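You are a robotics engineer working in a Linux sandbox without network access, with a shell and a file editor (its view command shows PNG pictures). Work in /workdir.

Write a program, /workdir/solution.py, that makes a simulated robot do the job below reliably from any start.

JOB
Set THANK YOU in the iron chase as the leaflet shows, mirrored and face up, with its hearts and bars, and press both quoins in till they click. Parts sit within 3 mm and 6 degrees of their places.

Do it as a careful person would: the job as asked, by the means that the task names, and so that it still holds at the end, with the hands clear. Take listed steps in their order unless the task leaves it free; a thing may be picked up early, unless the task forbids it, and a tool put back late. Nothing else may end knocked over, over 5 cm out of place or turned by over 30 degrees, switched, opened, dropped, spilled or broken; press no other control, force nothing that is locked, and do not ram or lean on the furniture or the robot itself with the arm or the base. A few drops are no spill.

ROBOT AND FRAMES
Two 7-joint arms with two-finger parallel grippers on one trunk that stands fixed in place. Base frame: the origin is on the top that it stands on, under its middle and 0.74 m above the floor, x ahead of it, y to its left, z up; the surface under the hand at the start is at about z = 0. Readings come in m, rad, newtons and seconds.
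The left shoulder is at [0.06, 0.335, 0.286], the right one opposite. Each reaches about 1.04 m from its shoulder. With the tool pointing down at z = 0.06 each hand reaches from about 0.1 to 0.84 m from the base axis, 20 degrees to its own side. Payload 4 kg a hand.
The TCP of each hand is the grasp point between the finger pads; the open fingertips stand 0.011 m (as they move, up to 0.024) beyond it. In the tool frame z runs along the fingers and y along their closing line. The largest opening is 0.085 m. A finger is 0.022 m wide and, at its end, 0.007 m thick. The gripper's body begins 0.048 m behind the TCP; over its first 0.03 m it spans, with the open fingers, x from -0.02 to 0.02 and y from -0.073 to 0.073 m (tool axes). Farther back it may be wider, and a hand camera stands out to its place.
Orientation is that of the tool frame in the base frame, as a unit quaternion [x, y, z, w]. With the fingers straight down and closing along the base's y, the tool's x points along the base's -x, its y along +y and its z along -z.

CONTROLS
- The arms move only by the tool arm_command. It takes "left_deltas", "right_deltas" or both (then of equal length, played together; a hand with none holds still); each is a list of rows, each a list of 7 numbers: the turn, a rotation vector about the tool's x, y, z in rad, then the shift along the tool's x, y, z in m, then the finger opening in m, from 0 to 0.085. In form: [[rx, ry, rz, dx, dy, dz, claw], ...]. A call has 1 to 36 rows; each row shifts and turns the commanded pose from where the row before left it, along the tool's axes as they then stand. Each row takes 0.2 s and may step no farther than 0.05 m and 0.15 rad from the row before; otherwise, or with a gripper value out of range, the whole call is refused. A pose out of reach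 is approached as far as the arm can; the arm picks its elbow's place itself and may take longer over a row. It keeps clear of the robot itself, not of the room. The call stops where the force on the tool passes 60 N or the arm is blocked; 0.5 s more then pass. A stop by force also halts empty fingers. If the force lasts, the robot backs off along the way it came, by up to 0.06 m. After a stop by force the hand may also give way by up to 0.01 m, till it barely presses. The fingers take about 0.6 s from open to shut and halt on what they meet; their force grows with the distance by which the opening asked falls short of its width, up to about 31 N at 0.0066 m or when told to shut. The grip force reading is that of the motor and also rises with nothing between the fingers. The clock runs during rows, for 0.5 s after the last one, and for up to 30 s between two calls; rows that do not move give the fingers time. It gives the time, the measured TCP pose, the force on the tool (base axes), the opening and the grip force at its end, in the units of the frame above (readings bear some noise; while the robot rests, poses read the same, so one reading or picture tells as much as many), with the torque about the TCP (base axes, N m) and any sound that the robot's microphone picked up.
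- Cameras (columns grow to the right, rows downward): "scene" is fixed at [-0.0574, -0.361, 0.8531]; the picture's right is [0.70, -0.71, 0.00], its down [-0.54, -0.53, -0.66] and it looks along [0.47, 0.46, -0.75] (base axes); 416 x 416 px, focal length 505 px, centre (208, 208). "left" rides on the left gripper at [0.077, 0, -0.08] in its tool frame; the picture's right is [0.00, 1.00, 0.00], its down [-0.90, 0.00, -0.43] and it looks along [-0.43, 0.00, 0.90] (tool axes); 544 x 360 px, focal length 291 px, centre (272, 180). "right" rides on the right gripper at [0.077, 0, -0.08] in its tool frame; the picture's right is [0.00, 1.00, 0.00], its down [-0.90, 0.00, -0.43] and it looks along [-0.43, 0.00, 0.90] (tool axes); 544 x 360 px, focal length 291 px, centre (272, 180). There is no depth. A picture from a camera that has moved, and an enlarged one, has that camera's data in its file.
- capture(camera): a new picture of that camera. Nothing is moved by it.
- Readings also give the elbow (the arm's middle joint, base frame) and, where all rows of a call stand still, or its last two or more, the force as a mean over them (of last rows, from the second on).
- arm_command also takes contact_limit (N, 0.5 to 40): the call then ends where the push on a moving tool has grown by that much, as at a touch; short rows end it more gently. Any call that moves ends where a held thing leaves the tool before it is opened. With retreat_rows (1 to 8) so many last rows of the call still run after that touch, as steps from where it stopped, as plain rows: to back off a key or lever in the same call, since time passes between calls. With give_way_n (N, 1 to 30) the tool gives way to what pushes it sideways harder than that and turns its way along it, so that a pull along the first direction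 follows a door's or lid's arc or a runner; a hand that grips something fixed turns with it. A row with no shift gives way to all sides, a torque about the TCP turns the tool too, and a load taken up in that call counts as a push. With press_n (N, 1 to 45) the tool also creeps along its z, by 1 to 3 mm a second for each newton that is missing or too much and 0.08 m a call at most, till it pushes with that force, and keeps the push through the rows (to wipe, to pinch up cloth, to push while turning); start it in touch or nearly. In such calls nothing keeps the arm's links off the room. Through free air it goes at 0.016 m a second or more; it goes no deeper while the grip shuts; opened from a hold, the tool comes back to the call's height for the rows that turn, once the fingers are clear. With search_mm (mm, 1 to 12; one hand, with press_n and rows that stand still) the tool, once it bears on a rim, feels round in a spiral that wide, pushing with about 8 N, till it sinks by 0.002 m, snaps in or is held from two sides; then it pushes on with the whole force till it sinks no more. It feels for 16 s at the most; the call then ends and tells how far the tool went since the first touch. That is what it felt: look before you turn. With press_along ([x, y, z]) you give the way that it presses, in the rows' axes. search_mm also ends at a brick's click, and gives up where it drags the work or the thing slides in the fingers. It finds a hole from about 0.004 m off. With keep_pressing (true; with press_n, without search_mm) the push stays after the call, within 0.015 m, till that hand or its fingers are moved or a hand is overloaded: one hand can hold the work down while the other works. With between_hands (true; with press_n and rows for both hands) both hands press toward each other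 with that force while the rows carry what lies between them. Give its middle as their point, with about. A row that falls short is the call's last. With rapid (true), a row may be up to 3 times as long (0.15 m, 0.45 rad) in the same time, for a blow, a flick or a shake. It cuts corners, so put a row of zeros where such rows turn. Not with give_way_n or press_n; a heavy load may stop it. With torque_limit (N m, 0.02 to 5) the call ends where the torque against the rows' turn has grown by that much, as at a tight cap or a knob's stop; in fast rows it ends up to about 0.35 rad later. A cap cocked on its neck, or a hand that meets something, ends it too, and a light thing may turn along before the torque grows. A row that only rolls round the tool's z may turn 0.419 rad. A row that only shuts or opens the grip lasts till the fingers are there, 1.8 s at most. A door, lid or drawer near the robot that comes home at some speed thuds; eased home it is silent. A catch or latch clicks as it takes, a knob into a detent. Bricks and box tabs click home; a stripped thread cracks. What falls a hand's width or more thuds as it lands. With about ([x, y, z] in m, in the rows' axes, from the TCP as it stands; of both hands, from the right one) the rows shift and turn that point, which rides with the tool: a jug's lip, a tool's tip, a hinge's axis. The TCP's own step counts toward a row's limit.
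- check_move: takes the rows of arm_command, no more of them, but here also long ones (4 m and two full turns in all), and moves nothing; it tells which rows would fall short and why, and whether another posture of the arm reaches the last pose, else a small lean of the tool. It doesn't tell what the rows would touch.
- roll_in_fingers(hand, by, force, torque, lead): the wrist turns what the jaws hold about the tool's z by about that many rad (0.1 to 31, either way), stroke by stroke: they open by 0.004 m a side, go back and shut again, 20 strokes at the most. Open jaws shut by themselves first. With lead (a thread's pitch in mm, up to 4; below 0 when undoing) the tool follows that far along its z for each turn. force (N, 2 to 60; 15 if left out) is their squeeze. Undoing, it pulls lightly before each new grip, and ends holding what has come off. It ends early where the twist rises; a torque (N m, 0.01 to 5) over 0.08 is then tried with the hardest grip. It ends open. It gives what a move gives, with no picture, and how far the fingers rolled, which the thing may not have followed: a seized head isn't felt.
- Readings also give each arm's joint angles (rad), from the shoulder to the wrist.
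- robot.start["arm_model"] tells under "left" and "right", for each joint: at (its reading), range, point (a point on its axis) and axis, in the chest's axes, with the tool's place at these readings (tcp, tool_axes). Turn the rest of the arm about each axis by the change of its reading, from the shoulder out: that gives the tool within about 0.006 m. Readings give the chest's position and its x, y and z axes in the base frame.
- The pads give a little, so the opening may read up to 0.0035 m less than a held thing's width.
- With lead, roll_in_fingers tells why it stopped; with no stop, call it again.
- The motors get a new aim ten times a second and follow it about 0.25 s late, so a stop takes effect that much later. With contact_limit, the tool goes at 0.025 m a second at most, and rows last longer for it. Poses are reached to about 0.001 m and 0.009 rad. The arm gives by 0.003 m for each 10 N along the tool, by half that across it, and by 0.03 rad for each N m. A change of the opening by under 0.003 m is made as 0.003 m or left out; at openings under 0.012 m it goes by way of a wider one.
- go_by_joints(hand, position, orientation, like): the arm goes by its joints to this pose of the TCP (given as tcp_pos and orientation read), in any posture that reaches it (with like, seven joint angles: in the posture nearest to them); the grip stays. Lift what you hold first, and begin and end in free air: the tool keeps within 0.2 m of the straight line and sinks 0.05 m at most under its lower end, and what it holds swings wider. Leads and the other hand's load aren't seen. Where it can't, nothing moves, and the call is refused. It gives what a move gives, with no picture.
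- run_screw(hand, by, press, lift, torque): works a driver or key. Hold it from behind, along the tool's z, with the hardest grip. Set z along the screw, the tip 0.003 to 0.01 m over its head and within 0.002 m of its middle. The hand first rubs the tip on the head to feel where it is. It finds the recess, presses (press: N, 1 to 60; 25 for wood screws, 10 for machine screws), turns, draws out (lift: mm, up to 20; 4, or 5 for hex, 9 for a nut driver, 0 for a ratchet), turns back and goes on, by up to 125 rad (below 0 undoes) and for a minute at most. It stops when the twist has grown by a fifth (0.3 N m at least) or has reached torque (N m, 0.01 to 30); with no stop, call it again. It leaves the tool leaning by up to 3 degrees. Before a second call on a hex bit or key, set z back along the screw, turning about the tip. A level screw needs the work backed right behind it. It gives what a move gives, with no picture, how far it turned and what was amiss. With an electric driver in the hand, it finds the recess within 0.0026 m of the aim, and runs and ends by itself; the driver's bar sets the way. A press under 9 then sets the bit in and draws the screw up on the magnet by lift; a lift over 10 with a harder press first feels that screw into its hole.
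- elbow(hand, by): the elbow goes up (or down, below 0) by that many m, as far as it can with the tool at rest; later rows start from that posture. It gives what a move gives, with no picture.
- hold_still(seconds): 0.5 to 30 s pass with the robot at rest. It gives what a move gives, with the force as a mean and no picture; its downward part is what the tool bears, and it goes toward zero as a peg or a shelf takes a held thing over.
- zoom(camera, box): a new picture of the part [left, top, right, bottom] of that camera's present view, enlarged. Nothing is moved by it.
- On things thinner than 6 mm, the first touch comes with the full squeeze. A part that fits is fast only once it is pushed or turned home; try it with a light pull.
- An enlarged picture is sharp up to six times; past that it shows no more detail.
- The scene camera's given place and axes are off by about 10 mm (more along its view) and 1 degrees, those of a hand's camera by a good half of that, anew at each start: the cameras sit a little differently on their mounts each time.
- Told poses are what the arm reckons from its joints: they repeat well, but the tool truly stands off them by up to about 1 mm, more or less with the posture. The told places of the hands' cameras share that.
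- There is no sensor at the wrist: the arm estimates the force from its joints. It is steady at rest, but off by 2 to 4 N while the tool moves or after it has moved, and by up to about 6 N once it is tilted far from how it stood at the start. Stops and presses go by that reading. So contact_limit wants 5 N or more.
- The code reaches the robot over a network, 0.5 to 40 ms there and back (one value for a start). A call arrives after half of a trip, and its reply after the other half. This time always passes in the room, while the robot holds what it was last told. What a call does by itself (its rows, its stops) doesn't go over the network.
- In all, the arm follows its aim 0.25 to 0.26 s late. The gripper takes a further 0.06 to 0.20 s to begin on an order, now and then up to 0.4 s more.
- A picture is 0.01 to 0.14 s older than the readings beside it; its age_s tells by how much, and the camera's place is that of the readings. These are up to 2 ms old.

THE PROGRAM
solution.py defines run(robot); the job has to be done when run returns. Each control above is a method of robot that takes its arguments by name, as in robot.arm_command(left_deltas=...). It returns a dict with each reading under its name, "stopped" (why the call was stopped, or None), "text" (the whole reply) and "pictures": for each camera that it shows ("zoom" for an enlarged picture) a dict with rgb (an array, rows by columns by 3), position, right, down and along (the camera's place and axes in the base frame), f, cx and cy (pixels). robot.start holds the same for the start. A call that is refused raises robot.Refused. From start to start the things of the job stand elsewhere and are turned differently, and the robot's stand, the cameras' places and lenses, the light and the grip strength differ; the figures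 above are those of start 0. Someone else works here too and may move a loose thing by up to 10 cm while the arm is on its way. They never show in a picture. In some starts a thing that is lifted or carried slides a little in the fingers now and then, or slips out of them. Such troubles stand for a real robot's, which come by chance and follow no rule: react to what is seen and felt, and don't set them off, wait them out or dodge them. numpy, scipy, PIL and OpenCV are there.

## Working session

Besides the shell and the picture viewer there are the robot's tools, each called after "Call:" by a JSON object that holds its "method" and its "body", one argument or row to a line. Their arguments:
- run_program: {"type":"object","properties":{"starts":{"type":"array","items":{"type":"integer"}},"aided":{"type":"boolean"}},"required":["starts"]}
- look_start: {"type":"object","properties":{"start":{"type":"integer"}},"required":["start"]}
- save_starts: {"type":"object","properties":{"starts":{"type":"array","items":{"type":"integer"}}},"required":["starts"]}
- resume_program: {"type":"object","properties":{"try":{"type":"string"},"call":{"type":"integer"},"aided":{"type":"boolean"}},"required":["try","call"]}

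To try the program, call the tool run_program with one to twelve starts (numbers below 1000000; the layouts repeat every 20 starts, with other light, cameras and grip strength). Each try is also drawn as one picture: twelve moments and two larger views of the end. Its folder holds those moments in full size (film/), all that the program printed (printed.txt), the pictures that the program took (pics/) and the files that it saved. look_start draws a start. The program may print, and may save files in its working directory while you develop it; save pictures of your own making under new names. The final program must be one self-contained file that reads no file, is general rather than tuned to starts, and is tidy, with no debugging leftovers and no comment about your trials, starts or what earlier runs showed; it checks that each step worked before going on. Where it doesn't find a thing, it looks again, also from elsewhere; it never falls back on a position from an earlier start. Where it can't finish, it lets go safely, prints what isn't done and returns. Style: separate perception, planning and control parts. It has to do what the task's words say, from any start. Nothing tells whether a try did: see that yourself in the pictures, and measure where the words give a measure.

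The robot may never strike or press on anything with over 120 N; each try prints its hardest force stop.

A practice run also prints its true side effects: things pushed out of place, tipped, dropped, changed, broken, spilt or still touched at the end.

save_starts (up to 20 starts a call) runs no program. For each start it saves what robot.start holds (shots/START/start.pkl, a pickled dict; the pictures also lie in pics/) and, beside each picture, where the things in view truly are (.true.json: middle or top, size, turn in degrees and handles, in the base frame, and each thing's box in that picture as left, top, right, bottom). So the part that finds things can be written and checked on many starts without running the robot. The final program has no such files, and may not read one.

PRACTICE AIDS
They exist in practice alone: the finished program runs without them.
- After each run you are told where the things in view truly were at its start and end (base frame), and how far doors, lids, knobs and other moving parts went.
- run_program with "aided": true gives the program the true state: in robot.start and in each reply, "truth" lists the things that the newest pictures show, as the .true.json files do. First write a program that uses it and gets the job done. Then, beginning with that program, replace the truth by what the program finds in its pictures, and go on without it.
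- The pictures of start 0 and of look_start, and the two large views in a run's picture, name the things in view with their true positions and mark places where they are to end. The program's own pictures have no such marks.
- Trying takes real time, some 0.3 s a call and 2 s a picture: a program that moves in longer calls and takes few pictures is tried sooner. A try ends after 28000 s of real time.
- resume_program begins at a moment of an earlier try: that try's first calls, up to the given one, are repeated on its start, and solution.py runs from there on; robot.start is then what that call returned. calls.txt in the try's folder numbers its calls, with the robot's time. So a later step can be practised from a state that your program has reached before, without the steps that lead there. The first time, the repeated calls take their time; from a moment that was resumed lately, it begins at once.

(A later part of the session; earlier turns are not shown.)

Call:
{"method": "run_program", "body": {
  "starts": [100,101,102,103,104,105,106,107,108,109]
}}

```text
start 100: the program ran to its end; ended at 809 s after 615 calls; force stops 0; side effects: none; picture: runs/045_start100/film.png
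truly, at the start (base frame, m): letter k block middle [0.455, 0.076, 0.012], turned -35.0 degrees; letter n block middle [0.318, 0.433, 0.012], turned 124.0 degrees; letter a block middle [0.446, -0.037, 0.012], turned 50.0 degrees; letter h block middle [0.351, 0.126, 0.017], turned 91.0 degrees; letter t block middle [0.47, 0.215, 0.012], turned 147.0 degrees; heart block middle [0.183, 0.275, 0.012], turned -122.0 degrees; letter u block middle [0.454, 0.018, 0.012], turned -23.0 degrees; letter o block middle [0.205, -0.084, 0.012], turned -106.0 degrees; letter y block middle [0.111, 0.167, 0.012], turned 28.0 degrees; heart block middle [0.604, 0.325, 0.012], turned 32.0 degrees; long bar middle [0.413, -0.239, 0.013], turned -89.0 degrees; long bar middle [0.188, 0.004, 0.008], turned 69.0 degrees; side bar middle [0.265, -0.33, 0.013], turned -87.0 degrees; short steel quoin middle [0.163, -0.248, 0.01], turned 49.0 degrees; long brass quoin middle [0.309, -0.193, 0.015], turned -26.0 degrees; letter e block middle [0.406, 0.24, 0.017], turned -86.0 degrees
truly, at the end (base frame, m): letter k block middle [0.385, 0.03, 0.02], turned -90.0 degrees; letter n block middle [0.385, 0.009, 0.02], turned 90.0 degrees; letter a block middle [0.385, -0.012, 0.02], turned -90.0 degrees; letter h block middle [0.385, -0.033, 0.02], turned -90.0 degrees; letter t block middle [0.385, -0.053, 0.02], turned -90.0 degrees; heart block middle [0.348, 0.03, 0.02], turned -90.0 degrees; letter u block middle [0.348, 0.011, 0.02], turned -90.0 degrees; letter o block middle [0.348, -0.011, 0.02], turned -90.0 degrees; letter y block middle [0.348, -0.033, 0.02], turned -90.0 degrees; heart block middle [0.348, -0.053, 0.02], turned -90.0 degrees; long bar middle [0.329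, -0.011, 0.016], turned 90.0 degrees; long bar middle [0.366, -0.011, 0.016], turned 90.0 degrees; side bar middle [0.36, -0.068, 0.016], turned 0.0 degrees; short steel quoin middle [0.36, -0.087, 0.018], turned -90.0 degrees; long brass quoin middle [0.31, -0.012, 0.018], turned -90.0 degrees; cross screw middle [0.398, 0.541, 0.014], turned -90.0 degrees
The forme is set and both quoins have clicked.

start 101: the program ran to its end; ended at 925 s after 698 calls; force stops 0; side effects: none; picture: runs/045_start101/film.png
truly, at the start (base frame, m): letter k block middle [0.37, 0.351, 0.017], turned 173.0 degrees; letter n block middle [0.251, 0.149, 0.017], turned 57.0 degrees; letter a block middle [0.435, 0.434, 0.012], turned -24.0 degrees; letter h block middle [0.264, 0.275, 0.017], turned 45.0 degrees; letter t block middle [0.122, 0.275, 0.012], turned 51.0 degrees; heart block middle [0.421, 0.291, 0.017], turned -108.0 degrees; letter u block middle [0.266, 0.202, 0.017], turned 8.0 degrees; letter o block middle [0.51, 0.342, 0.012], turned -130.0 degrees; letter y block middle [0.142, 0.167, 0.012], turned -105.0 degrees; heart block middle [0.308, 0.436, 0.012], turned 66.0 degrees; long bar middle [0.38, -0.413, 0.013], turned 1.0 degrees; long bar middle [0.133, -0.161, 0.008], turned 91.0 degrees; side bar middle [0.449, -0.129, 0.008], turned -115.0 degrees; short steel quoin middle [0.319, -0.256, 0.015], turned -179.0 degrees; long brass quoin middle [0.162, 0.047, 0.01], turned -32.0 degrees; letter e block middle [0.406, 0.24, 0.017], turned -86.0 degrees
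truly, at the end (base frame, m): letter k block middle [0.385, 0.03, 0.02], turned -90.0 degrees; letter n block middle [0.385, 0.009, 0.02], turned 90.0 degrees; letter a block middle [0.385, -0.012, 0.02], turned -90.0 degrees; letter h block middle [0.385, -0.033, 0.02], turned -90.0 degrees; letter t block middle [0.385, -0.053, 0.02], turned -90.0 degrees; heart block middle [0.348, 0.03, 0.02], turned -90.0 degrees; letter u block middle [0.348, 0.011, 0.02], turned -90.0 degrees; letter o block middle [0.348, -0.011, 0.02], turned -90.0 degrees; letter y block middle [0.348, -0.033, 0.02], turned -90.0 degrees; heart block middle [0.348, -0.053, 0.02], turned -90.0 degrees; long bar middle [0.329, -0.011, 0.016], turned -90.0 degrees; long bar middle [0.366, -0.011, 0.016], turned 90.0 degrees; side bar middle [0.36, -0.068, 0.016], turned -180.0 degrees; short steel quoin middle [0.36, -0.087, 0.018], turned -90.0 degrees; long brass quoin middle [0.31, -0.012, 0.018], turned 90.0 degrees; cross screw middle [0.398, 0.541, 0.014], turned -90.0 degrees
fill T: it is not where it was
fill long bar: stopped in row 3 (left hand): the held thing left the tool; the commanded pose is now the measured one
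The forme is set and both quoins have clicked.

start 102: the program ran to its end; ended at 1338 s after 958 calls; force stops 0; side effects: none; picture: runs/045_start102/film.png
truly, at the start (base frame, m): letter k block middle [0.559, 0.377, 0.012], turned 27.0 degrees; letter n block middle [0.434, 0.499, 0.012], turned -129.0 degrees; letter a block middle [0.192, 0.369, 0.012], turned 17.0 degrees; letter h block middle [0.291, 0.015, 0.012], turned -83.0 degrees; letter t block middle [0.327, 0.143, 0.012], turned -124.0 degrees; heart block middle [0.186, 0.166, 0.012], turned 93.0 degrees; letter u block middle [0.529, 0.331, 0.012], turned 9.0 degrees; letter o block middle [0.55, 0.485, 0.012], turned -170.0 degrees; letter y block middle [0.506, 0.059, 0.012], turned -122.0 degrees; heart block middle [0.171, 0.276, 0.012], turned -150.0 degrees; long bar middle [0.252, -0.079, 0.008], turned -30.0 degrees; long bar middle [0.377, -0.209, 0.013], turned -175.0 degrees; side bar middle [0.446, -0.327, 0.013], turned -21.0 degrees; short steel quoin middle [0.158, -0.125, 0.01], turned -65.0 degrees; long brass quoin middle [0.227, 0.045, 0.01], turned 87.0 degrees; letter e block middle [0.456, 0.29, 0.017], turned -86.0 degrees
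truly, at the end (base frame, m): letter k block middle [0.435, 0.08, 0.02], turned -90.0 degrees; letter n block middle [0.435, 0.059, 0.02], turned 90.0 degrees; letter a block middle [0.435, 0.038, 0.02], turned -90.0 degrees; letter h block middle [0.435, 0.016, 0.02], turned -90.0 degrees; letter t block middle [0.435, -0.003, 0.02], turned -90.0 degrees; heart block middle [0.397, 0.08, 0.02], turned -90.0 degrees; letter u block middle [0.397, 0.061, 0.02], turned -90.0 degrees; letter o block middle [0.397, 0.039, 0.02], turned -90.0 degrees; letter y block middle [0.397, 0.017, 0.02], turned -90.0 degrees; heart block middle [0.398, -0.003, 0.02], turned -90.0 degrees; long bar middle [0.416, 0.039, 0.016], turned 90.0 degrees; long bar middle [0.379, 0.039, 0.016], turned -90.0 degrees; side bar middle [0.41, -0.018, 0.016], turned 0.0 degrees; short steel quoin middle [0.41, -0.037, 0.018], turned -90.0 degrees; long brass quoin middle [0.36, 0.038, 0.018], turned 90.0 degrees; letter r block middle [0.388, 0.317, 0.017], turned -94.0 degrees
fill K: it is not where it was
fill long bar: the fingers met something on their way down
fill U: stopped in row 7 (left hand): the held thing left the tool; the commanded pose is now the measured one
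fill O: stopped in row 9 (left hand): the held thing left the tool; the commanded pose is now the measured one
fill brass quoin: stopped in row 5 (right hand): the held thing left the tool; the commanded pose is now the measured one
fill brass quoin: it was not found
fill brass quoin: it was not found
The forme is set and both quoins have clicked.

start 103: the program ran to its end; ended at 895 s after 663 calls; force stops 0; side effects: none; picture: runs/045_start103/film.png
truly, at the start (base frame, m): letter k block middle [0.414, 0.139, 0.017], turned -123.0 degrees; letter n block middle [0.246, 0.149, 0.017], turned -30.0 degrees; letter a block middle [0.448, 0.445, 0.012], turned 50.0 degrees; letter h block middle [0.347, 0.322, 0.017], turned 129.0 degrees; letter t block middle [0.173, 0.063, 0.012], turned -54.0 degrees; heart block middle [0.074, 0.243, 0.012], turned -177.0 degrees; letter u block middle [0.398, 0.281, 0.017], turned -158.0 degrees; letter o block middle [0.55, 0.34, 0.012], turned -140.0 degrees; letter y block middle [0.343, 0.091, 0.012], turned 85.0 degrees; heart block middle [0.107, 0.047, 0.012], turned 37.0 degrees; long bar middle [0.416, -0.164, 0.008], turned -9.0 degrees; long bar middle [0.293, -0.36, 0.013], turned -157.0 degrees; side bar middle [0.414, -0.288, 0.013], turned -103.0 degrees; short steel quoin middle [0.164, -0.209, 0.01], turned -155.0 degrees; long brass quoin middle [0.205, -0.056, 0.01], turned 125.0 degrees; type forme leaflet middle [0.592, -0.038, 0.133], turned -90.0 degrees
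truly, at the end (base frame, m): letter k block middle [0.385, 0.03, 0.02], turned -90.0 degrees; letter n block middle [0.385, 0.009, 0.02], turned -90.0 degrees; letter a block middle [0.385, -0.012, 0.02], turned -90.0 degrees; letter h block middle [0.385, -0.033, 0.02], turned -90.0 degrees; letter t block middle [0.385, -0.053, 0.02], turned -90.0 degrees; heart block middle [0.347, -0.053, 0.02], turned -90.0 degrees; letter u block middle [0.348, 0.011, 0.02], turned -90.0 degrees; letter o block middle [0.347, -0.011, 0.02], turned -90.0 degrees; letter y block middle [0.347, -0.033, 0.02], turned -90.0 degrees; heart block middle [0.348, 0.03, 0.02], turned -90.0 degrees; long bar middle [0.366, -0.011, 0.016], turned -90.0 degrees; long bar middle [0.329, -0.011, 0.016], turned 90.0 degrees; side bar middle [0.36, -0.068, 0.016], turned 0.0 degrees; short steel quoin middle [0.36, -0.087, 0.018], turned -90.0 degrees; long brass quoin middle [0.31, -0.012, 0.018], turned -90.0 degrees; axle nut middle [0.338, 0.541, 0.012], turned -90.0 degrees
The forme is set and both quoins have clicked.

start 104: the program ran to its end; ended at 920 s after 716 calls; force stops 0; side effects: none; picture: runs/045_start104/film.png
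truly, at the start (base frame, m): letter k block middle [0.618, 0.305, 0.012], turned 107.0 degrees; letter n block middle [0.217, 0.229, 0.012], turned -85.0 degrees; letter a block middle [0.167, 0.234, 0.012], turned -153.0 degrees; letter h block middle [0.224, 0.068, 0.012], turned 159.0 degrees; letter t block middle [0.503, 0.089, 0.012], turned -16.0 degrees; heart block middle [0.569, 0.479, 0.012], turned 8.0 degrees; letter u block middle [0.575, 0.278, 0.012], turned -178.0 degrees; letter o block middle [0.365, 0.357, 0.017], turned -58.0 degrees; letter y block middle [0.247, 0.124, 0.012], turned 72.0 degrees; heart block middle [0.176, 0.284, 0.012], turned -105.0 degrees; long bar middle [0.399, -0.191, 0.013], turned -122.0 degrees; long bar middle [0.282, -0.068, 0.008], turned 110.0 degrees; short steel quoin middle [0.476, -0.281, 0.015], turned -78.0 degrees; long brass quoin middle [0.4, -0.426, 0.01], turned 152.0 degrees; type forme leaflet middle [0.632, 0.022, 0.133], turned -91.0 degrees; letter r block middle [0.388, 0.317, 0.017], turned -94.0 degrees
truly, at the end (base frame, m): letter k block middle [0.435, 0.08, 0.02], turned -90.0 degrees; letter n block middle [0.435, 0.059, 0.02], turned -90.0 degrees; letter a block middle [0.435, 0.038, 0.02], turned -90.0 degrees; letter h block middle [0.435, 0.017, 0.02], turned -90.0 degrees; letter t block middle [0.435, -0.003, 0.02], turned -90.0 degrees; heart block middle [0.398, -0.002, 0.02], turned -90.0 degrees; letter u block middle [0.398, 0.061, 0.02], turned -90.0 degrees; letter o block middle [0.398, 0.04, 0.02], turned -90.0 degrees; letter y block middle [0.398, 0.018, 0.02], turned -90.0 degrees; heart block middle [0.398, 0.08, 0.02], turned -90.0 degrees; long bar middle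 [0.379, 0.039, 0.016], turned -90.0 degrees; long bar middle [0.416, 0.039, 0.016], turned -90.0 degrees; side bar middle [0.41, -0.018, 0.016], turned 0.0 degrees; short steel quoin middle [0.41, -0.037, 0.018], turned -90.0 degrees; long brass quoin middle [0.36, 0.038, 0.018], turned -90.0 degrees; letter r block middle [0.388, 0.317, 0.017], turned -94.0 degrees
fill N: the grip missed
fill long bar: the fingers met something on their way down
The forme is set and both quoins have clicked.

start 105: the program ran to its end; ended at 890 s after 699 calls; force stops 0; side effects: none; picture: runs/045_start105/film.png
truly, at the start (base frame, m): letter k block middle [0.163, 0.187, 0.012], turned -108.0 degrees; letter n block middle [0.349, 0.147, 0.017], turned -5.0 degrees; letter a block middle [0.32, 0.261, 0.017], turned 160.0 degrees; letter h block middle [0.471, 0.149, 0.017], turned -126.0 degrees; letter t block middle [0.239, 0.095, 0.012], turned -52.0 degrees; heart block middle [0.495, -0.103, 0.012], turned 59.0 degrees; letter u block middle [0.637, 0.241, 0.012], turned 55.0 degrees; letter o block middle [0.239, -0.037, 0.012], turned 63.0 degrees; letter y block middle [0.446, 0.451, 0.012], turned -75.0 degrees; heart block middle [0.524, 0.247, 0.012], turned -94.0 degrees; long bar middle [0.381, -0.34, 0.013], turned 129.0 degrees; side bar middle [0.403, -0.262, 0.013], turned -53.0 degrees; short steel quoin middle [0.297, -0.048, 0.01], turned -169.0 degrees; long brass quoin middle [0.262, 0.026, 0.01], turned 43.0 degrees; type forme leaflet middle [0.639, -0.03, 0.133], turned -90.0 degrees; cross screw middle [0.448, 0.541, 0.014], turned -90.0 degrees
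truly, at the end (base frame, m): letter k block middle [0.435, 0.03, 0.02], turned -90.0 degrees; letter n block middle [0.435, 0.009, 0.02], turned -90.0 degrees; letter a block middle [0.435, -0.012, 0.02], turned -90.0 degrees; letter h block middle [0.435, -0.033, 0.02], turned -90.0 degrees; letter t block middle [0.435, -0.053, 0.02], turned -90.0 degrees; heart block middle [0.398, 0.03, 0.02], turned -90.0 degrees; letter u block middle [0.398, 0.011, 0.02], turned -90.0 degrees; letter o block middle [0.398, -0.01, 0.02], turned 90.0 degrees; letter y block middle [0.398, -0.032, 0.02], turned -90.0 degrees; heart block middle [0.398, -0.052, 0.02], turned -90.0 degrees; long bar middle [0.416, -0.011, 0.016], turned 90.0 degrees; long bar middle [0.379, -0.011, 0.016], turned 90.0 degrees; side bar middle [0.41, -0.068, 0.016], turned 0.0 degrees; short steel quoin middle [0.41, -0.087, 0.018], turned 90.0 degrees; long brass quoin middle [0.36, -0.012, 0.018], turned 90.0 degrees; axle nut middle [0.388, 0.541, 0.012], turned -90.0 degrees
fill heart: the grip missed
fill heart: stopped in row 7 (left hand): the held thing left the tool; the commanded pose is now the measured one
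The forme is set and both quoins have clicked.

start 106: the program ran to its end; ended at 999 s after 780 calls; force stops 0; side effects: none; picture: runs/045_start106/film.png
truly, at the start (base frame, m): letter k block middle [0.294, 0.07, 0.012], turned -104.0 degrees; letter n block middle [0.285, -0.05, 0.012], turned -130.0 degrees; letter a block middle [0.566, 0.215, 0.012], turned 12.0 degrees; letter h block middle [0.431, 0.41, 0.012], turned -86.0 degrees; letter t block middle [0.493, -0.047, 0.012], turned 12.0 degrees; heart block middle [0.534, 0.385, 0.012], turned -42.0 degrees; letter u block middle [0.439, 0.202, 0.017], turned 119.0 degrees; letter o block middle [0.199, 0.065, 0.012], turned -33.0 degrees; letter y block middle [0.289, 0.023, 0.012], turned -120.0 degrees; heart block middle [0.332, 0.208, 0.017], turned -41.0 degrees; long bar middle [0.339, -0.244, 0.013], turned 34.0 degrees; side bar middle [0.453, -0.371, 0.013], turned -8.0 degrees; short steel quoin middle [0.207, -0.093, 0.01], turned -125.0 degrees; long brass quoin middle [0.15, -0.336, 0.01], turned 138.0 degrees; type forme leaflet middle [0.639, -0.03, 0.133], turned -90.0 degrees; letter r block middle [0.388, 0.267, 0.017], turned -94.0 degrees
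truly, at the end (base frame, m): letter k block middle [0.435, 0.03, 0.02], turned -90.0 degrees; letter n block middle [0.435, 0.009, 0.02], turned -90.0 degrees; letter a block middle [0.435, -0.012, 0.02], turned -90.0 degrees; letter h block middle [0.435, -0.033, 0.02], turned -90.0 degrees; letter t block middle [0.435, -0.053, 0.02], turned -90.0 degrees; heart block middle [0.397, -0.052, 0.02], turned -90.0 degrees; letter u block middle [0.398, 0.011, 0.02], turned -90.0 degrees; letter o block middle [0.398, -0.01, 0.02], turned 90.0 degrees; letter y block middle [0.398, -0.032, 0.02], turned -90.0 degrees; heart block middle [0.398, 0.03, 0.02], turned -90.0 degrees; long bar middle [0.379, -0.011, 0.016], turned -90.0 degrees; long bar middle [0.416, -0.011, 0.016], turned -90.0 degrees; side bar middle [0.41, -0.068, 0.016], turned 0.0 degrees; short steel quoin middle [0.41, -0.087, 0.018], turned -90.0 degrees; long brass quoin middle [0.36, -0.012, 0.018], turned -90.0 degrees; letter s block middle [0.32, 0.321, 0.017], turned -94.0 degrees
fill T: the grip missed
fill brass quoin: the right arm fell short
The forme is set and both quoins have clicked.

start 107: the program ran to its end; ended at 844 s after 627 calls; force stops 0; side effects: none; picture: runs/045_start107/film.png
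truly, at the start (base frame, m): letter n block middle [0.44, 0.283, 0.017], turned 178.0 degrees; letter a block middle [0.143, 0.112, 0.012], turned 179.0 degrees; letter h block middle [0.252, -0.004, 0.012], turned -37.0 degrees; letter t block middle [0.362, 0.384, 0.012], turned -179.0 degrees; heart block middle [0.404, 0.404, 0.012], turned -3.0 degrees; letter u block middle [0.306, -0.011, 0.012], turned 98.0 degrees; letter o block middle [0.185, -0.006, 0.012], turned -30.0 degrees; letter y block middle [0.588, 0.37, 0.012], turned 162.0 degrees; heart block middle [0.588, 0.203, 0.012], turned 3.0 degrees; long bar middle [0.502, -0.158, 0.008], turned 73.0 degrees; long bar middle [0.129, -0.231, 0.008], turned -128.0 degrees; side bar middle [0.293, -0.116, 0.008], turned -104.0 degrees; short steel quoin middle [0.519, -0.519, 0.01], turned -50.0 degrees; long brass quoin middle [0.221, -0.242, 0.01], turned -156.0 degrees; type forme leaflet middle [0.649, -0.106, 0.133], turned -89.0 degrees; letter e block middle [0.456, 0.19, 0.017], turned -86.0 degrees
truly, at the end (base frame, m): letter k block middle [0.435, -0.021, 0.02], turned -90.0 degrees; letter n block middle [0.435, -0.041, 0.02], turned 90.0 degrees; letter a block middle [0.435, -0.062, 0.02], turned -90.0 degrees; letter h block middle [0.435, -0.084, 0.02], turned -90.0 degrees; letter t block middle [0.435, -0.103, 0.02], turned -90.0 degrees; heart block middle [0.398, -0.103, 0.02], turned -90.0 degrees; letter u block middle [0.398, -0.039, 0.02], turned -90.0 degrees; letter o block middle [0.398, -0.061, 0.02], turned 90.0 degrees; letter y block middle [0.398, -0.083, 0.02], turned -90.0 degrees; heart block middle [0.398, -0.02, 0.02], turned -90.0 degrees; long bar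 middle [0.416, -0.061, 0.016], turned 90.0 degrees; long bar middle [0.379, -0.061, 0.016], turned 90.0 degrees; side bar middle [0.41, -0.118, 0.016], turned 0.0 degrees; short steel quoin middle [0.41, -0.137, 0.018], turned 91.0 degrees; long brass quoin middle [0.36, -0.062, 0.018], turned 89.0 degrees; cross screw middle [0.448, 0.491, 0.014], turned -90.0 degrees
The forme is set and both quoins have clicked.

start 108: the program ran to its end; ended at 804 s after 634 calls; force stops 0; side effects: none; picture: runs/045_start108/film.png
truly, at the start (base frame, m): letter k block middle [0.44, 0.119, 0.017], turned 85.0 degrees; letter n block middle [0.234, -0.131, 0.012], turned 51.0 degrees; letter a block middle [0.246, 0.118, 0.012], turned -2.0 degrees; letter h block middle [0.391, 0.044, 0.012], turned -92.0 degrees; letter t block middle [0.527, 0.327, 0.012], turned -155.0 degrees; heart block middle [0.438, 0.24, 0.017], turned -102.0 degrees; letter u block middle [0.252, -0.072, 0.012], turned -133.0 degrees; letter o block middle [0.498, 0.004, 0.012], turned -18.0 degrees; letter y block middle [0.489, -0.06, 0.012], turned -176.0 degrees; long bar middle [0.45, -0.333, 0.013], turned -98.0 degrees; long bar middle [0.307, -0.056, 0.008], turned -96.0 degrees; side bar middle [0.321, -0.204, 0.008], turned -180.0 degrees; short steel quoin middle [0.398, -0.365, 0.015], turned -172.0 degrees; long brass quoin middle [0.385, -0.293, 0.015], turned 92.0 degrees; letter e block middle [0.456, 0.19, 0.017], turned -86.0 degrees; letter r block middle [0.388, 0.217, 0.017], turned -94.0 degrees
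truly, at the end (base frame, m): letter k block middle [0.435, -0.021, 0.02], turned -90.0 degrees; letter n block middle [0.435, -0.041, 0.02], turned 90.0 degrees; letter a block middle [0.435, -0.062, 0.02], turned -90.0 degrees; letter h block middle [0.435, -0.084, 0.02], turned -90.0 degrees; letter t block middle [0.435, -0.103, 0.02], turned -90.0 degrees; heart block middle [0.398, -0.02, 0.02], turned -90.0 degrees; letter u block middle [0.398, -0.039, 0.02], turned -90.0 degrees; letter o block middle [0.398, -0.061, 0.02], turned -90.0 degrees; letter y block middle [0.398, -0.083, 0.02], turned -90.0 degrees; heart block middle [0.398, -0.103, 0.02], turned -90.0 degrees; long bar middle [0.379, -0.062, 0.016], turned -90.0 degrees; long bar middle [0.416, -0.061, 0.016], turned -90.0 degrees; side bar middle [0.41, -0.118, 0.016], turned -180.0 degrees; short steel quoin middle [0.41, -0.137, 0.018], turned -90.0 degrees; long brass quoin middle [0.36, -0.062, 0.018], turned -89.0 degrees; axle nut middle [0.388, 0.491, 0.012], turned -90.0 degrees
fill T: it is not where it was
The forme is set and both quoins have clicked.

start 109: the program ran to its end; ended at 923 s after 692 calls; force stops 0; side effects: none; picture: runs/045_start109/film.png
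truly, at the start (base frame, m): letter k block middle [0.358, 0.072, 0.012], turned 103.0 degrees; letter n block middle [-0.008, 0.121, 0.012], turned 171.0 degrees; letter a block middle [0.192, 0.185, 0.017], turned -121.0 degrees; letter h block middle [0.123, -0.083, 0.012], turned -176.0 degrees; letter t block middle [0.397, 0.353, 0.012], turned 122.0 degrees; heart block middle [0.136, 0.049, 0.012], turned 63.0 degrees; letter u block middle [0.518, 0.229, 0.012], turned -72.0 degrees; letter o block middle [0.357, -0.04, 0.012], turned -135.0 degrees; letter y block middle [0.134, 0.43, 0.012], turned -83.0 degrees; heart block middle [0.294, 0.386, 0.012], turned -96.0 degrees; long bar middle [0.018, -0.162, 0.008], turned 127.0 degrees; long bar middle [0.207, -0.185, 0.013], turned -2.0 degrees; side bar middle [0.378, -0.326, 0.008], turned -83.0 degrees; short steel quoin middle [0.139, -0.018, 0.01], turned 103.0 degrees; long brass quoin middle [0.395, -0.499, 0.01], turned -168.0 degrees; type forme leaflet middle [0.489, -0.03, 0.133], turned -90.0 degrees
truly, at the end (base frame, m): letter k block middle [0.285, 0.029, 0.02], turned -90.0 degrees; letter n block middle [0.285, 0.009, 0.02], turned 90.0 degrees; letter a block middle [0.285, -0.012, 0.02], turned -90.0 degrees; letter h block middle [0.285, -0.034, 0.02], turned -90.0 degrees; letter t block middle [0.285, -0.053, 0.02], turned -90.0 degrees; heart block middle [0.248, 0.03, 0.02], turned -90.0 degrees; letter u block middle [0.248, 0.011, 0.02], turned -90.0 degrees; letter o block middle [0.248, -0.011, 0.02], turned -90.0 degrees; letter y block middle [0.248, -0.033, 0.02], turned -90.0 degrees; heart block middle [0.248, -0.053, 0.02], turned -90.0 degrees; long bar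 middle [0.229, -0.011, 0.016], turned -90.0 degrees; long bar middle [0.266, -0.011, 0.016], turned -90.0 degrees; side bar middle [0.26, -0.068, 0.016], turned 0.0 degrees; short steel quoin middle [0.26, -0.087, 0.018], turned 90.0 degrees; long brass quoin middle [0.21, -0.012, 0.018], turned -90.0 degrees; axle nut middle [0.238, 0.541, 0.012], turned -90.0 degrees
fill O: it is not where it was
The forme is set and both quoins have clicked.
```

```bash
cd /workdir; md5sum solution.py
```

```text
a7b6a87f5ea45a0af337bc376ee1cf60  solution.py
```

Call:
{"method": "run_program", "body": {
  "starts": [110,111,112,113,114,115,116,117,118,119]
}}

```text
start 110: the program ran to its end; ended at 882 s after 676 calls; force stops 0; side effects: none; picture: runs/046_start110/film.png
truly, at the start (base frame, m): letter k block middle [0.54, 0.232, 0.012], turned -33.0 degrees; letter n block middle [0.2, 0.179, 0.012], turned -12.0 degrees; letter a block middle [0.262, 0.084, 0.017], turned 8.0 degrees; letter h block middle [0.282, 0.166, 0.017], turned -147.0 degrees; letter t block middle [0.238, -0.059, 0.012], turned 146.0 degrees; heart block middle [0.202, -0.105, 0.012], turned -76.0 degrees; letter u block middle [0.134, -0.157, 0.012], turned 87.0 degrees; letter o block middle [0.33, 0.255, 0.017], turned -116.0 degrees; letter y block middle [0.456, -0.012, 0.012], turned 135.0 degrees; heart block middle [0.395, 0.342, 0.012], turned 154.0 degrees; long bar middle [0.527, -0.433, 0.008], turned -109.0 degrees; long bar middle [0.382, -0.391, 0.013], turned 148.0 degrees; side bar middle [0.437, -0.25, 0.008], turned 171.0 degrees; short steel quoin middle [0.072, -0.215, 0.01], turned 156.0 degrees; long brass quoin middle [0.261, -0.307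, 0.015], turned -25.0 degrees; letter e block middle [0.4, 0.158, 0.017], turned -85.0 degrees
truly, at the end (base frame, m): letter k block middle [0.385, -0.071, 0.02], turned -90.0 degrees; letter n block middle [0.385, -0.091, 0.02], turned -90.0 degrees; letter a block middle [0.385, -0.112, 0.02], turned -90.0 degrees; letter h block middle [0.385, -0.134, 0.02], turned -90.0 degrees; letter t block middle [0.385, -0.153, 0.02], turned -90.0 degrees; heart block middle [0.348, -0.07, 0.02], turned -90.0 degrees; letter u block middle [0.348, -0.089, 0.02], turned -90.0 degrees; letter o block middle [0.348, -0.111, 0.02], turned -90.0 degrees; letter y block middle [0.348, -0.133, 0.02], turned -90.0 degrees; heart block middle [0.348, -0.153, 0.02], turned -90.0 degrees; long bar middle [0.329, -0.111, 0.016], turned -90.0 degrees; long bar middle [0.366, -0.111, 0.016], turned 90.0 degrees; side bar middle [0.36, -0.168, 0.016], turned -180.0 degrees; short steel quoin middle [0.36, -0.187, 0.018], turned -89.0 degrees; long brass quoin middle [0.31, -0.112, 0.018], turned -90.0 degrees; axle nut middle [0.338, 0.441, 0.012], turned -90.0 degrees
The forme is set and both quoins have clicked.

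start 111: the program ran to its end; ended at 867 s after 663 calls; force stops 0; side effects: none; picture: runs/046_start111/film.png
truly, at the start (base frame, m): letter k block middle [0.447, 0.094, 0.017], turned 29.0 degrees; letter n block middle [0.204, 0.079, 0.012], turned -109.0 degrees; letter a block middle [0.131, -0.018, 0.012], turned -5.0 degrees; letter t block middle [0.503, 0.32, 0.012], turned -27.0 degrees; letter u block middle [0.233, -0.074, 0.012], turned 43.0 degrees; letter o block middle [0.335, 0.099, 0.017], turned -171.0 degrees; letter y block middle [0.313, 0.037, 0.017], turned -120.0 degrees; heart block middle [0.269, 0.144, 0.017], turned -20.0 degrees; long bar middle [0.159, -0.237, 0.008], turned 149.0 degrees; long bar middle [0.247, -0.341, 0.013], turned -83.0 degrees; side bar middle [0.514, -0.412, 0.008], turned -69.0 degrees; short steel quoin middle [0.136, -0.456, 0.01], turned -17.0 degrees; long brass quoin middle [0.221, -0.16, 0.01], turned 155.0 degrees; type forme leaflet middle [0.599, -0.111, 0.133], turned -89.0 degrees; letter e block middle [0.423, 0.131, 0.017], turned -84.0 degrees; letter r block middle [0.354, 0.155, 0.017], turned -92.0 degrees
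truly, at the end (base frame, m): letter k block middle [0.385, -0.07, 0.02], turned -90.0 degrees; letter n block middle [0.385, -0.091, 0.02], turned -90.0 degrees; letter a block middle [0.385, -0.112, 0.02], turned -90.0 degrees; letter h block middle [0.385, -0.133, 0.02], turned -90.0 degrees; letter t block middle [0.385, -0.153, 0.02], turned -90.0 degrees; heart block middle [0.347, -0.153, 0.02], turned -90.0 degrees; letter u block middle [0.348, -0.089, 0.02], turned -90.0 degrees; letter o block middle [0.348, -0.111, 0.02], turned -90.0 degrees; letter y block middle [0.347, -0.133, 0.02], turned -90.0 degrees; heart block middle [0.348, -0.07, 0.02], turned -90.0 degrees; long bar middle [0.366, -0.111, 0.016], turned 90.0 degrees; long bar middle [0.329, -0.111, 0.016], turned 90.0 degrees; side bar middle [0.36, -0.168, 0.016], turned 0.0 degrees; short steel quoin middle [0.36, -0.187, 0.018], turned 90.0 degrees; long brass quoin middle [0.31, -0.112, 0.018], turned 89.0 degrees; cross screw middle [0.398, 0.441, 0.014], turned -90.0 degrees
fill H: the grip missed
The forme is set and both quoins have clicked.

start 112: the program ran to its end; ended at 897 s after 670 calls; force stops 0; side effects: none; picture: runs/046_start112/film.png
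truly, at the start (base frame, m): letter k block middle [0.432, 0.453, 0.012], turned 139.0 degrees; letter n block middle [0.25, 0.045, 0.012], turned -107.0 degrees; letter a block middle [0.204, 0.033, 0.012], turned -97.0 degrees; letter h block middle [0.302, 0.201, 0.017], turned -50.0 degrees; letter t block middle [0.107, 0.099, 0.012], turned -129.0 degrees; heart block middle [0.467, 0.375, 0.012], turned 121.0 degrees; letter u block middle [0.439, -0.137, 0.012], turned 34.0 degrees; letter o block middle [0.559, 0.203, 0.012], turned -2.0 degrees; letter y block middle [0.403, 0.092, 0.012], turned 73.0 degrees; heart block middle [0.365, 0.344, 0.017], turned 144.0 degrees; long bar middle [0.333, -0.494, 0.008], turned -129.0 degrees; long bar middle [0.165, -0.182, 0.008], turned -106.0 degrees; side bar middle [0.328, -0.295, 0.013], turned -78.0 degrees; short steel quoin middle [0.341, -0.386, 0.015], turned -45.0 degrees; long brass quoin middle [0.201, -0.054, 0.01], turned -9.0 degrees; type forme leaflet middle [0.574, -0.066, 0.133], turned -90.0 degrees
truly, at the end (base frame, m): letter k block middle [0.385, 0.029, 0.02], turned -90.0 degrees; letter n block middle [0.385, 0.009, 0.02], turned -90.0 degrees; letter a block middle [0.385, -0.012, 0.02], turned -90.0 degrees; letter h block middle [0.385, -0.034, 0.02], turned -90.0 degrees; letter t block middle [0.385, -0.053, 0.02], turned -90.0 degrees; heart block middle [0.348, -0.053, 0.02], turned -90.0 degrees; letter u block middle [0.348, 0.011, 0.02], turned -90.0 degrees; letter o block middle [0.348, -0.011, 0.02], turned 90.0 degrees; letter y block middle [0.348, -0.033, 0.02], turned -90.0 degrees; heart block middle [0.348, 0.03, 0.02], turned -90.0 degrees; long bar middle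 [0.329, -0.012, 0.016], turned -90.0 degrees; long bar middle [0.366, -0.011, 0.016], turned -90.0 degrees; side bar middle [0.36, -0.068, 0.016], turned -180.0 degrees; short steel quoin middle [0.36, -0.087, 0.018], turned -90.0 degrees; long brass quoin middle [0.31, -0.012, 0.018], turned 90.0 degrees; cross screw middle [0.398, 0.541, 0.014], turned -90.0 degrees
fill long bar: it is not where it was
The forme is set and both quoins have clicked.

start 113: the program ran to its end; ended at 930 s after 688 calls; force stops 0; side effects: none; picture: runs/046_start113/film.png
truly, at the start (base frame, m): letter k block middle [0.286, 0.27, 0.012], turned -128.0 degrees; letter a block middle [0.513, -0.166, 0.012], turned -12.0 degrees; letter h block middle [0.201, 0.159, 0.012], turned 94.0 degrees; letter t block middle [0.667, 0.127, 0.012], turned 177.0 degrees; heart block middle [0.188, 0.0, 0.012], turned 159.0 degrees; letter u block middle [0.581, 0.255, 0.012], turned -90.0 degrees; letter o block middle [0.419, 0.044, 0.017], turned 57.0 degrees; letter y block middle [0.235, -0.199, 0.012], turned 95.0 degrees; heart block middle [0.514, 0.286, 0.012], turned -58.0 degrees; long bar middle [0.409, -0.61, 0.008], turned -168.0 degrees; long bar middle [0.45, -0.493, 0.013], turned -20.0 degrees; side bar middle [0.142, -0.218, 0.008], turned -89.0 degrees; short steel quoin middle [0.257, -0.584, 0.01], turned 6.0 degrees; long brass quoin middle [0.385, -0.372, 0.015], turned 34.0 degrees; letter e block middle [0.468, 0.088, 0.017], turned -82.0 degrees; wood type tray middle [0.401, 0.084, 0.005], turned -86.0 degrees
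truly, at the end (base frame, m): letter k block middle [0.435, -0.121, 0.02], turned -90.0 degrees; letter n block middle [0.435, -0.141, 0.02], turned -90.0 degrees; letter a block middle [0.435, -0.162, 0.02], turned -90.0 degrees; letter h block middle [0.435, -0.184, 0.02], turned -90.0 degrees; letter t block middle [0.435, -0.203, 0.02], turned -90.0 degrees; heart block middle [0.398, -0.12, 0.02], turned -90.0 degrees; letter u block middle [0.398, -0.139, 0.02], turned -90.0 degrees; letter o block middle [0.398, -0.161, 0.02], turned 90.0 degrees; letter y block middle [0.398, -0.183, 0.02], turned -90.0 degrees; heart block middle [0.398, -0.203, 0.02], turned -90.0 degrees; long bar middle [0.379, -0.161, 0.016], turned -90.0 degrees; long bar middle [0.416, -0.161, 0.016], turned 90.0 degrees; side bar middle [0.41, -0.218, 0.016], turned 0.0 degrees; short steel quoin middle [0.41, -0.237, 0.018], turned 90.0 degrees; long brass quoin middle [0.36, -0.162, 0.018], turned -90.0 degrees; handle block middle [0.448, 0.523, 0.036], turned -90.0 degrees
fill K: it is not where it was
The forme is set and both quoins have clicked.

start 114: the program ran to its end; ended at 801 s after 626 calls; force stops 0; side effects: none; picture: runs/046_start114/film.png
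truly, at the start (base frame, m): letter k block middle [0.567, 0.167, 0.012], turned 134.0 degrees; letter n block middle [0.475, 0.24, 0.017], turned -55.0 degrees; letter a block middle [0.174, 0.094, 0.012], turned -86.0 degrees; letter h block middle [0.48, 0.284, 0.017], turned -67.0 degrees; letter t block middle [0.221, 0.204, 0.012], turned -140.0 degrees; heart block middle [0.461, 0.354, 0.012], turned 63.0 degrees; letter u block middle [0.291, -0.058, 0.012], turned -37.0 degrees; letter o block middle [0.594, 0.234, 0.012], turned 175.0 degrees; letter y block middle [0.46, 0.126, 0.017], turned -102.0 degrees; heart block middle [0.504, 0.028, 0.012], turned -69.0 degrees; long bar middle [0.488, -0.42, 0.013], turned 117.0 degrees; side bar middle [0.235, -0.099, 0.008], turned 117.0 degrees; short steel quoin middle [0.272, -0.002, 0.01], turned -2.0 degrees; long brass quoin middle [0.356, -0.365, 0.015], turned 94.0 degrees; type forme leaflet middle [0.639, -0.08, 0.133], turned -90.0 degrees; letter e block middle [0.456, 0.19, 0.017], turned -86.0 degrees
truly, at the end (base frame, m): letter k block middle [0.435, -0.021, 0.02], turned -90.0 degrees; letter n block middle [0.435, -0.041, 0.02], turned -90.0 degrees; letter a block middle [0.435, -0.062, 0.02], turned -90.0 degrees; letter h block middle [0.435, -0.084, 0.02], turned -90.0 degrees; letter t block middle [0.435, -0.103, 0.02], turned -90.0 degrees; heart block middle [0.398, -0.103, 0.02], turned -90.0 degrees; letter u block middle [0.398, -0.039, 0.02], turned -90.0 degrees; letter o block middle [0.398, -0.061, 0.02], turned 90.0 degrees; letter y block middle [0.398, -0.083, 0.02], turned -90.0 degrees; heart block middle [0.398, -0.02, 0.02], turned -90.0 degrees; long bar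 middle [0.416, -0.061, 0.016], turned 90.0 degrees; long bar middle [0.379, -0.061, 0.016], turned 90.0 degrees; side bar middle [0.41, -0.118, 0.016], turned -180.0 degrees; short steel quoin middle [0.41, -0.137, 0.018], turned -90.0 degrees; long brass quoin middle [0.36, -0.062, 0.018], turned -90.0 degrees; axle nut middle [0.388, 0.491, 0.012], turned -90.0 degrees
The forme is set and both quoins have clicked.

start 115: the program ran to its end; ended at 798 s after 636 calls; force stops 0; side effects: none; picture: runs/046_start115/film.png
truly, at the start (base frame, m): letter k block middle [0.33, 0.393, 0.012], turned 84.0 degrees; letter n block middle [0.282, 0.007, 0.012], turned -48.0 degrees; letter a block middle [0.495, -0.02, 0.012], turned 166.0 degrees; letter h block middle [0.402, 0.133, 0.017], turned 34.0 degrees; letter t block middle [0.238, -0.063, 0.012], turned 107.0 degrees; heart block middle [0.502, 0.046, 0.012], turned -169.0 degrees; letter u block middle [0.281, -0.135, 0.012], turned -32.0 degrees; letter o block middle [0.375, 0.276, 0.017], turned -90.0 degrees; letter y block middle [0.281, 0.101, 0.017], turned 101.0 degrees; heart block middle [0.431, 0.043, 0.012], turned 34.0 degrees; long bar middle [0.216, -0.175, 0.008], turned -80.0 degrees; long bar middle [0.43, -0.27, 0.013], turned -156.0 degrees; side bar middle [0.351, -0.402, 0.013], turned 134.0 degrees; short steel quoin middle [0.293, -0.195, 0.01], turned 144.0 degrees; long brass quoin middle [0.165, -0.38, 0.01], turned 93.0 degrees; letter e block middle [0.447, 0.203, 0.017], turned -89.0 degrees
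truly, at the end (base frame, m): letter k block middle [0.435, -0.02, 0.02], turned -90.0 degrees; letter n block middle [0.435, -0.041, 0.02], turned -90.0 degrees; letter a block middle [0.435, -0.062, 0.02], turned -90.0 degrees; letter h block middle [0.435, -0.083, 0.02], turned -90.0 degrees; letter t block middle [0.435, -0.103, 0.02], turned -90.0 degrees; heart block middle [0.398, -0.102, 0.02], turned -90.0 degrees; letter u block middle [0.398, -0.039, 0.02], turned -90.0 degrees; letter o block middle [0.398, -0.06, 0.02], turned -90.0 degrees; letter y block middle [0.398, -0.082, 0.02], turned -90.0 degrees; heart block middle [0.398, -0.02, 0.02], turned -90.0 degrees; long bar middle [0.379, -0.061, 0.016], turned -90.0 degrees; long bar middle [0.416, -0.061, 0.016], turned -90.0 degrees; side bar middle [0.41, -0.118, 0.016], turned -180.0 degrees; short steel quoin middle [0.41, -0.137, 0.018], turned -90.0 degrees; long brass quoin middle [0.36, -0.062, 0.018], turned 90.0 degrees; axle nut middle [0.388, 0.491, 0.012], turned -90.0 degrees
fill T: it is not where it was
The forme is set and both quoins have clicked.

start 116: the program ran to its end; ended at 808 s after 623 calls; force stops 0; side effects: none; picture: runs/046_start116/film.png
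truly, at the start (base frame, m): letter k block middle [0.269, 0.371, 0.012], turned -178.0 degrees; letter n block middle [0.371, 0.289, 0.017], turned 25.0 degrees; letter a block middle [0.567, 0.194, 0.012], turned 82.0 degrees; letter h block middle [0.25, -0.044, 0.012], turned 62.0 degrees; letter t block middle [0.213, 0.199, 0.012], turned -106.0 degrees; heart block middle [0.543, 0.273, 0.012], turned -13.0 degrees; letter u block middle [0.481, 0.143, 0.017], turned -73.0 degrees; letter o block middle [0.457, 0.278, 0.017], turned 53.0 degrees; letter y block middle [0.261, 0.022, 0.012], turned 142.0 degrees; heart block middle [0.583, 0.249, 0.012], turned -17.0 degrees; long bar middle [0.333, -0.397, 0.013], turned -80.0 degrees; long bar middle [0.258, -0.168, 0.008], turned 131.0 degrees; side bar middle [0.471, -0.291, 0.013], turned -116.0 degrees; short steel quoin middle [0.421, -0.399, 0.015], turned 79.0 degrees; long brass quoin middle [0.464, -0.505, 0.01], turned -178.0 degrees; letter e block middle [0.456, 0.19, 0.017], turned -86.0 degrees
truly, at the end (base frame, m): letter k block middle [0.435, -0.02, 0.02], turned -90.0 degrees; letter n block middle [0.435, -0.041, 0.02], turned -90.0 degrees; letter a block middle [0.435, -0.062, 0.02], turned -90.0 degrees; letter h block middle [0.435, -0.083, 0.02], turned -90.0 degrees; letter t block middle [0.435, -0.103, 0.02], turned -90.0 degrees; heart block middle [0.398, -0.102, 0.02], turned -90.0 degrees; letter u block middle [0.398, -0.039, 0.02], turned -90.0 degrees; letter o block middle [0.398, -0.06, 0.02], turned 90.0 degrees; letter y block middle [0.398, -0.082, 0.02], turned -90.0 degrees; heart block middle [0.398, -0.02, 0.02], turned -90.0 degrees; long bar middle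 [0.379, -0.061, 0.016], turned -90.0 degrees; long bar middle [0.416, -0.061, 0.016], turned 90.0 degrees; side bar middle [0.41, -0.118, 0.016], turned 0.0 degrees; short steel quoin middle [0.41, -0.137, 0.018], turned 90.0 degrees; long brass quoin middle [0.36, -0.062, 0.018], turned -90.0 degrees; axle nut middle [0.388, 0.491, 0.012], turned -90.0 degrees
The forme is set and both quoins have clicked.

start 117: the program ran to its end; ended at 820 s after 614 calls; force stops 0; side effects: none; picture: runs/046_start117/film.png
truly, at the start (base frame, m): letter k block middle [0.261, 0.344, 0.012], turned 98.0 degrees; letter n block middle [0.503, -0.121, 0.012], turned -114.0 degrees; letter a block middle [0.225, 0.157, 0.012], turned 92.0 degrees; letter h block middle [0.455, 0.251, 0.017], turned -164.0 degrees; letter t block middle [0.637, 0.23, 0.012], turned -18.0 degrees; heart block middle [0.272, -0.08, 0.012], turned 100.0 degrees; letter u block middle [0.176, -0.07, 0.012], turned 100.0 degrees; letter o block middle [0.513, -0.001, 0.012], turned 157.0 degrees; letter y block middle [0.117, 0.218, 0.012], turned 107.0 degrees; heart block middle [0.465, 0.364, 0.012], turned -125.0 degrees; long bar middle [0.554, -0.38, 0.008], turned -98.0 degrees; long bar middle [0.332, -0.374, 0.013], turned -73.0 degrees; side bar middle [0.41, -0.426, 0.013], turned -4.0 degrees; short steel quoin middle [0.374, -0.233, 0.01], turned 118.0 degrees; long brass quoin middle [0.2, -0.137, 0.01], turned -151.0 degrees; letter r block middle [0.388, 0.217, 0.017], turned -94.0 degrees
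truly, at the end (base frame, m): letter k block middle [0.435, -0.02, 0.02], turned -90.0 degrees; letter n block middle [0.435, -0.041, 0.02], turned -90.0 degrees; letter a block middle [0.435, -0.062, 0.02], turned -90.0 degrees; letter h block middle [0.435, -0.083, 0.02], turned -90.0 degrees; letter t block middle [0.435, -0.103, 0.02], turned -90.0 degrees; heart block middle [0.398, -0.02, 0.02], turned -90.0 degrees; letter u block middle [0.398, -0.039, 0.02], turned -90.0 degrees; letter o block middle [0.398, -0.06, 0.02], turned 90.0 degrees; letter y block middle [0.398, -0.082, 0.02], turned -90.0 degrees; heart block middle [0.398, -0.102, 0.02], turned -90.0 degrees; long bar middle [0.379, -0.061, 0.016], turned -90.0 degrees; long bar middle [0.416, -0.061, 0.016], turned 90.0 degrees; side bar middle [0.41, -0.118, 0.016], turned 0.0 degrees; short steel quoin middle [0.41, -0.137, 0.018], turned 90.0 degrees; long brass quoin middle [0.36, -0.062, 0.018], turned 90.0 degrees; axle nut middle [0.388, 0.491, 0.012], turned -90.0 degrees
The forme is set and both quoins have clicked.

start 118: the program ran to its end; ended at 896 s after 695 calls; force stops 0; side effects: none; picture: runs/046_start118/film.png
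truly, at the start (base frame, m): letter k block middle [0.524, 0.218, 0.012], turned -93.0 degrees; letter n block middle [0.238, 0.061, 0.012], turned 41.0 degrees; letter a block middle [0.31, 0.209, 0.017], turned 41.0 degrees; letter h block middle [0.284, 0.017, 0.012], turned -97.0 degrees; letter t block middle [0.182, 0.21, 0.012], turned -109.0 degrees; heart block middle [0.251, -0.1, 0.012], turned 61.0 degrees; letter u block middle [0.604, 0.21, 0.012], turned 28.0 degrees; letter o block middle [0.508, -0.073, 0.012], turned -80.0 degrees; letter y block middle [0.214, -0.044, 0.012], turned 112.0 degrees; heart block middle [0.164, 0.104, 0.012], turned 61.0 degrees; long bar middle [0.332, -0.529, 0.008], turned -25.0 degrees; long bar middle [0.457, -0.273, 0.013], turned -122.0 degrees; side bar middle [0.202, -0.205, 0.008], turned -164.0 degrees; short steel quoin middle [0.465, -0.369, 0.015], turned -49.0 degrees; long brass quoin middle [0.359, -0.343, 0.015], turned -129.0 degrees; type forme leaflet middle [0.648, -0.069, 0.133], turned -91.0 degrees
truly, at the end (base frame, m): letter k block middle [0.435, -0.02, 0.02], turned -90.0 degrees; letter n block middle [0.435, -0.041, 0.02], turned 90.0 degrees; letter a block middle [0.435, -0.062, 0.02], turned -90.0 degrees; letter h block middle [0.435, -0.083, 0.02], turned -90.0 degrees; letter t block middle [0.435, -0.103, 0.02], turned -90.0 degrees; heart block middle [0.398, -0.02, 0.02], turned -90.0 degrees; letter u block middle [0.398, -0.039, 0.02], turned -90.0 degrees; letter o block middle [0.398, -0.06, 0.02], turned -90.0 degrees; letter y block middle [0.398, -0.082, 0.02], turned -90.0 degrees; heart block middle [0.398, -0.102, 0.02], turned -90.0 degrees; long bar middle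 [0.379, -0.061, 0.016], turned -90.0 degrees; long bar middle [0.416, -0.061, 0.016], turned -90.0 degrees; side bar middle [0.41, -0.118, 0.016], turned 180.0 degrees; short steel quoin middle [0.41, -0.137, 0.018], turned -90.0 degrees; long brass quoin middle [0.36, -0.062, 0.018], turned -90.0 degrees; axle nut middle [0.388, 0.491, 0.012], turned -90.0 degrees
fill T: stopped in row 8 (right hand): the held thing left the tool; the commanded pose is now the measured one
fill long bar: stopped in row 3 (right hand): the held thing left the tool; the commanded pose is now the measured one
The forme is set and both quoins have clicked.

start 119: the program ran to its end; ended at 818 s after 636 calls; force stops 0; side effects: none; picture: runs/046_start119/film.png
truly, at the start (base frame, m): letter k block middle [0.299, 0.271, 0.017], turned -108.0 degrees; letter n block middle [0.201, 0.019, 0.012], turned 171.0 degrees; letter a block middle [0.535, 0.36, 0.012], turned 156.0 degrees; letter h block middle [0.214, -0.117, 0.012], turned 163.0 degrees; letter t block middle [0.23, -0.047, 0.012], turned -165.0 degrees; heart block middle [0.45, -0.136, 0.012], turned -56.0 degrees; letter u block middle [0.45, -0.086, 0.012], turned -154.0 degrees; letter o block middle [0.123, 0.08, 0.012], turned 30.0 degrees; letter y block middle [0.145, 0.024, 0.012], turned 53.0 degrees; heart block middle [0.545, 0.407, 0.012], turned -19.0 degrees; long bar middle [0.452, -0.5, 0.008], turned 159.0 degrees; long bar middle [0.304, -0.304, 0.013], turned 162.0 degrees; side bar middle [0.209, -0.486, 0.008], turned 175.0 degrees; short steel quoin middle [0.424, -0.38, 0.015], turned 79.0 degrees; long brass quoin middle [0.266, -0.224, 0.015], turned 83.0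 degrees; letter e block middle [0.413, 0.241, 0.017], turned -87.0 degrees
truly, at the end (base frame, m): letter k block middle [0.385, 0.029, 0.02], turned -90.0 degrees; letter n block middle [0.385, 0.009, 0.02], turned 90.0 degrees; letter a block middle [0.385, -0.012, 0.02], turned -90.0 degrees; letter h block middle [0.385, -0.034, 0.02], turned -90.0 degrees; letter t block middle [0.385, -0.053, 0.02], turned -90.0 degrees; heart block middle [0.348, 0.03, 0.02], turned -90.0 degrees; letter u block middle [0.348, 0.011, 0.02], turned -90.0 degrees; letter o block middle [0.348, -0.011, 0.02], turned 90.0 degrees; letter y block middle [0.348, -0.033, 0.02], turned -90.0 degrees; heart block middle [0.348, -0.053, 0.02], turned -90.0 degrees; long bar middle [0.329, -0.011, 0.016], turned -90.0 degrees; long bar middle [0.366, -0.011, 0.016], turned -90.0 degrees; side bar middle [0.36, -0.068, 0.016], turned 0.0 degrees; short steel quoin middle [0.36, -0.087, 0.018], turned 90.0 degrees; long brass quoin middle [0.31, -0.012, 0.018], turned 89.0 degrees; axle nut middle [0.338, 0.541, 0.012], turned -90.0 degrees
fill H: the grip missed
The forme is set and both quoins have clicked.
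```

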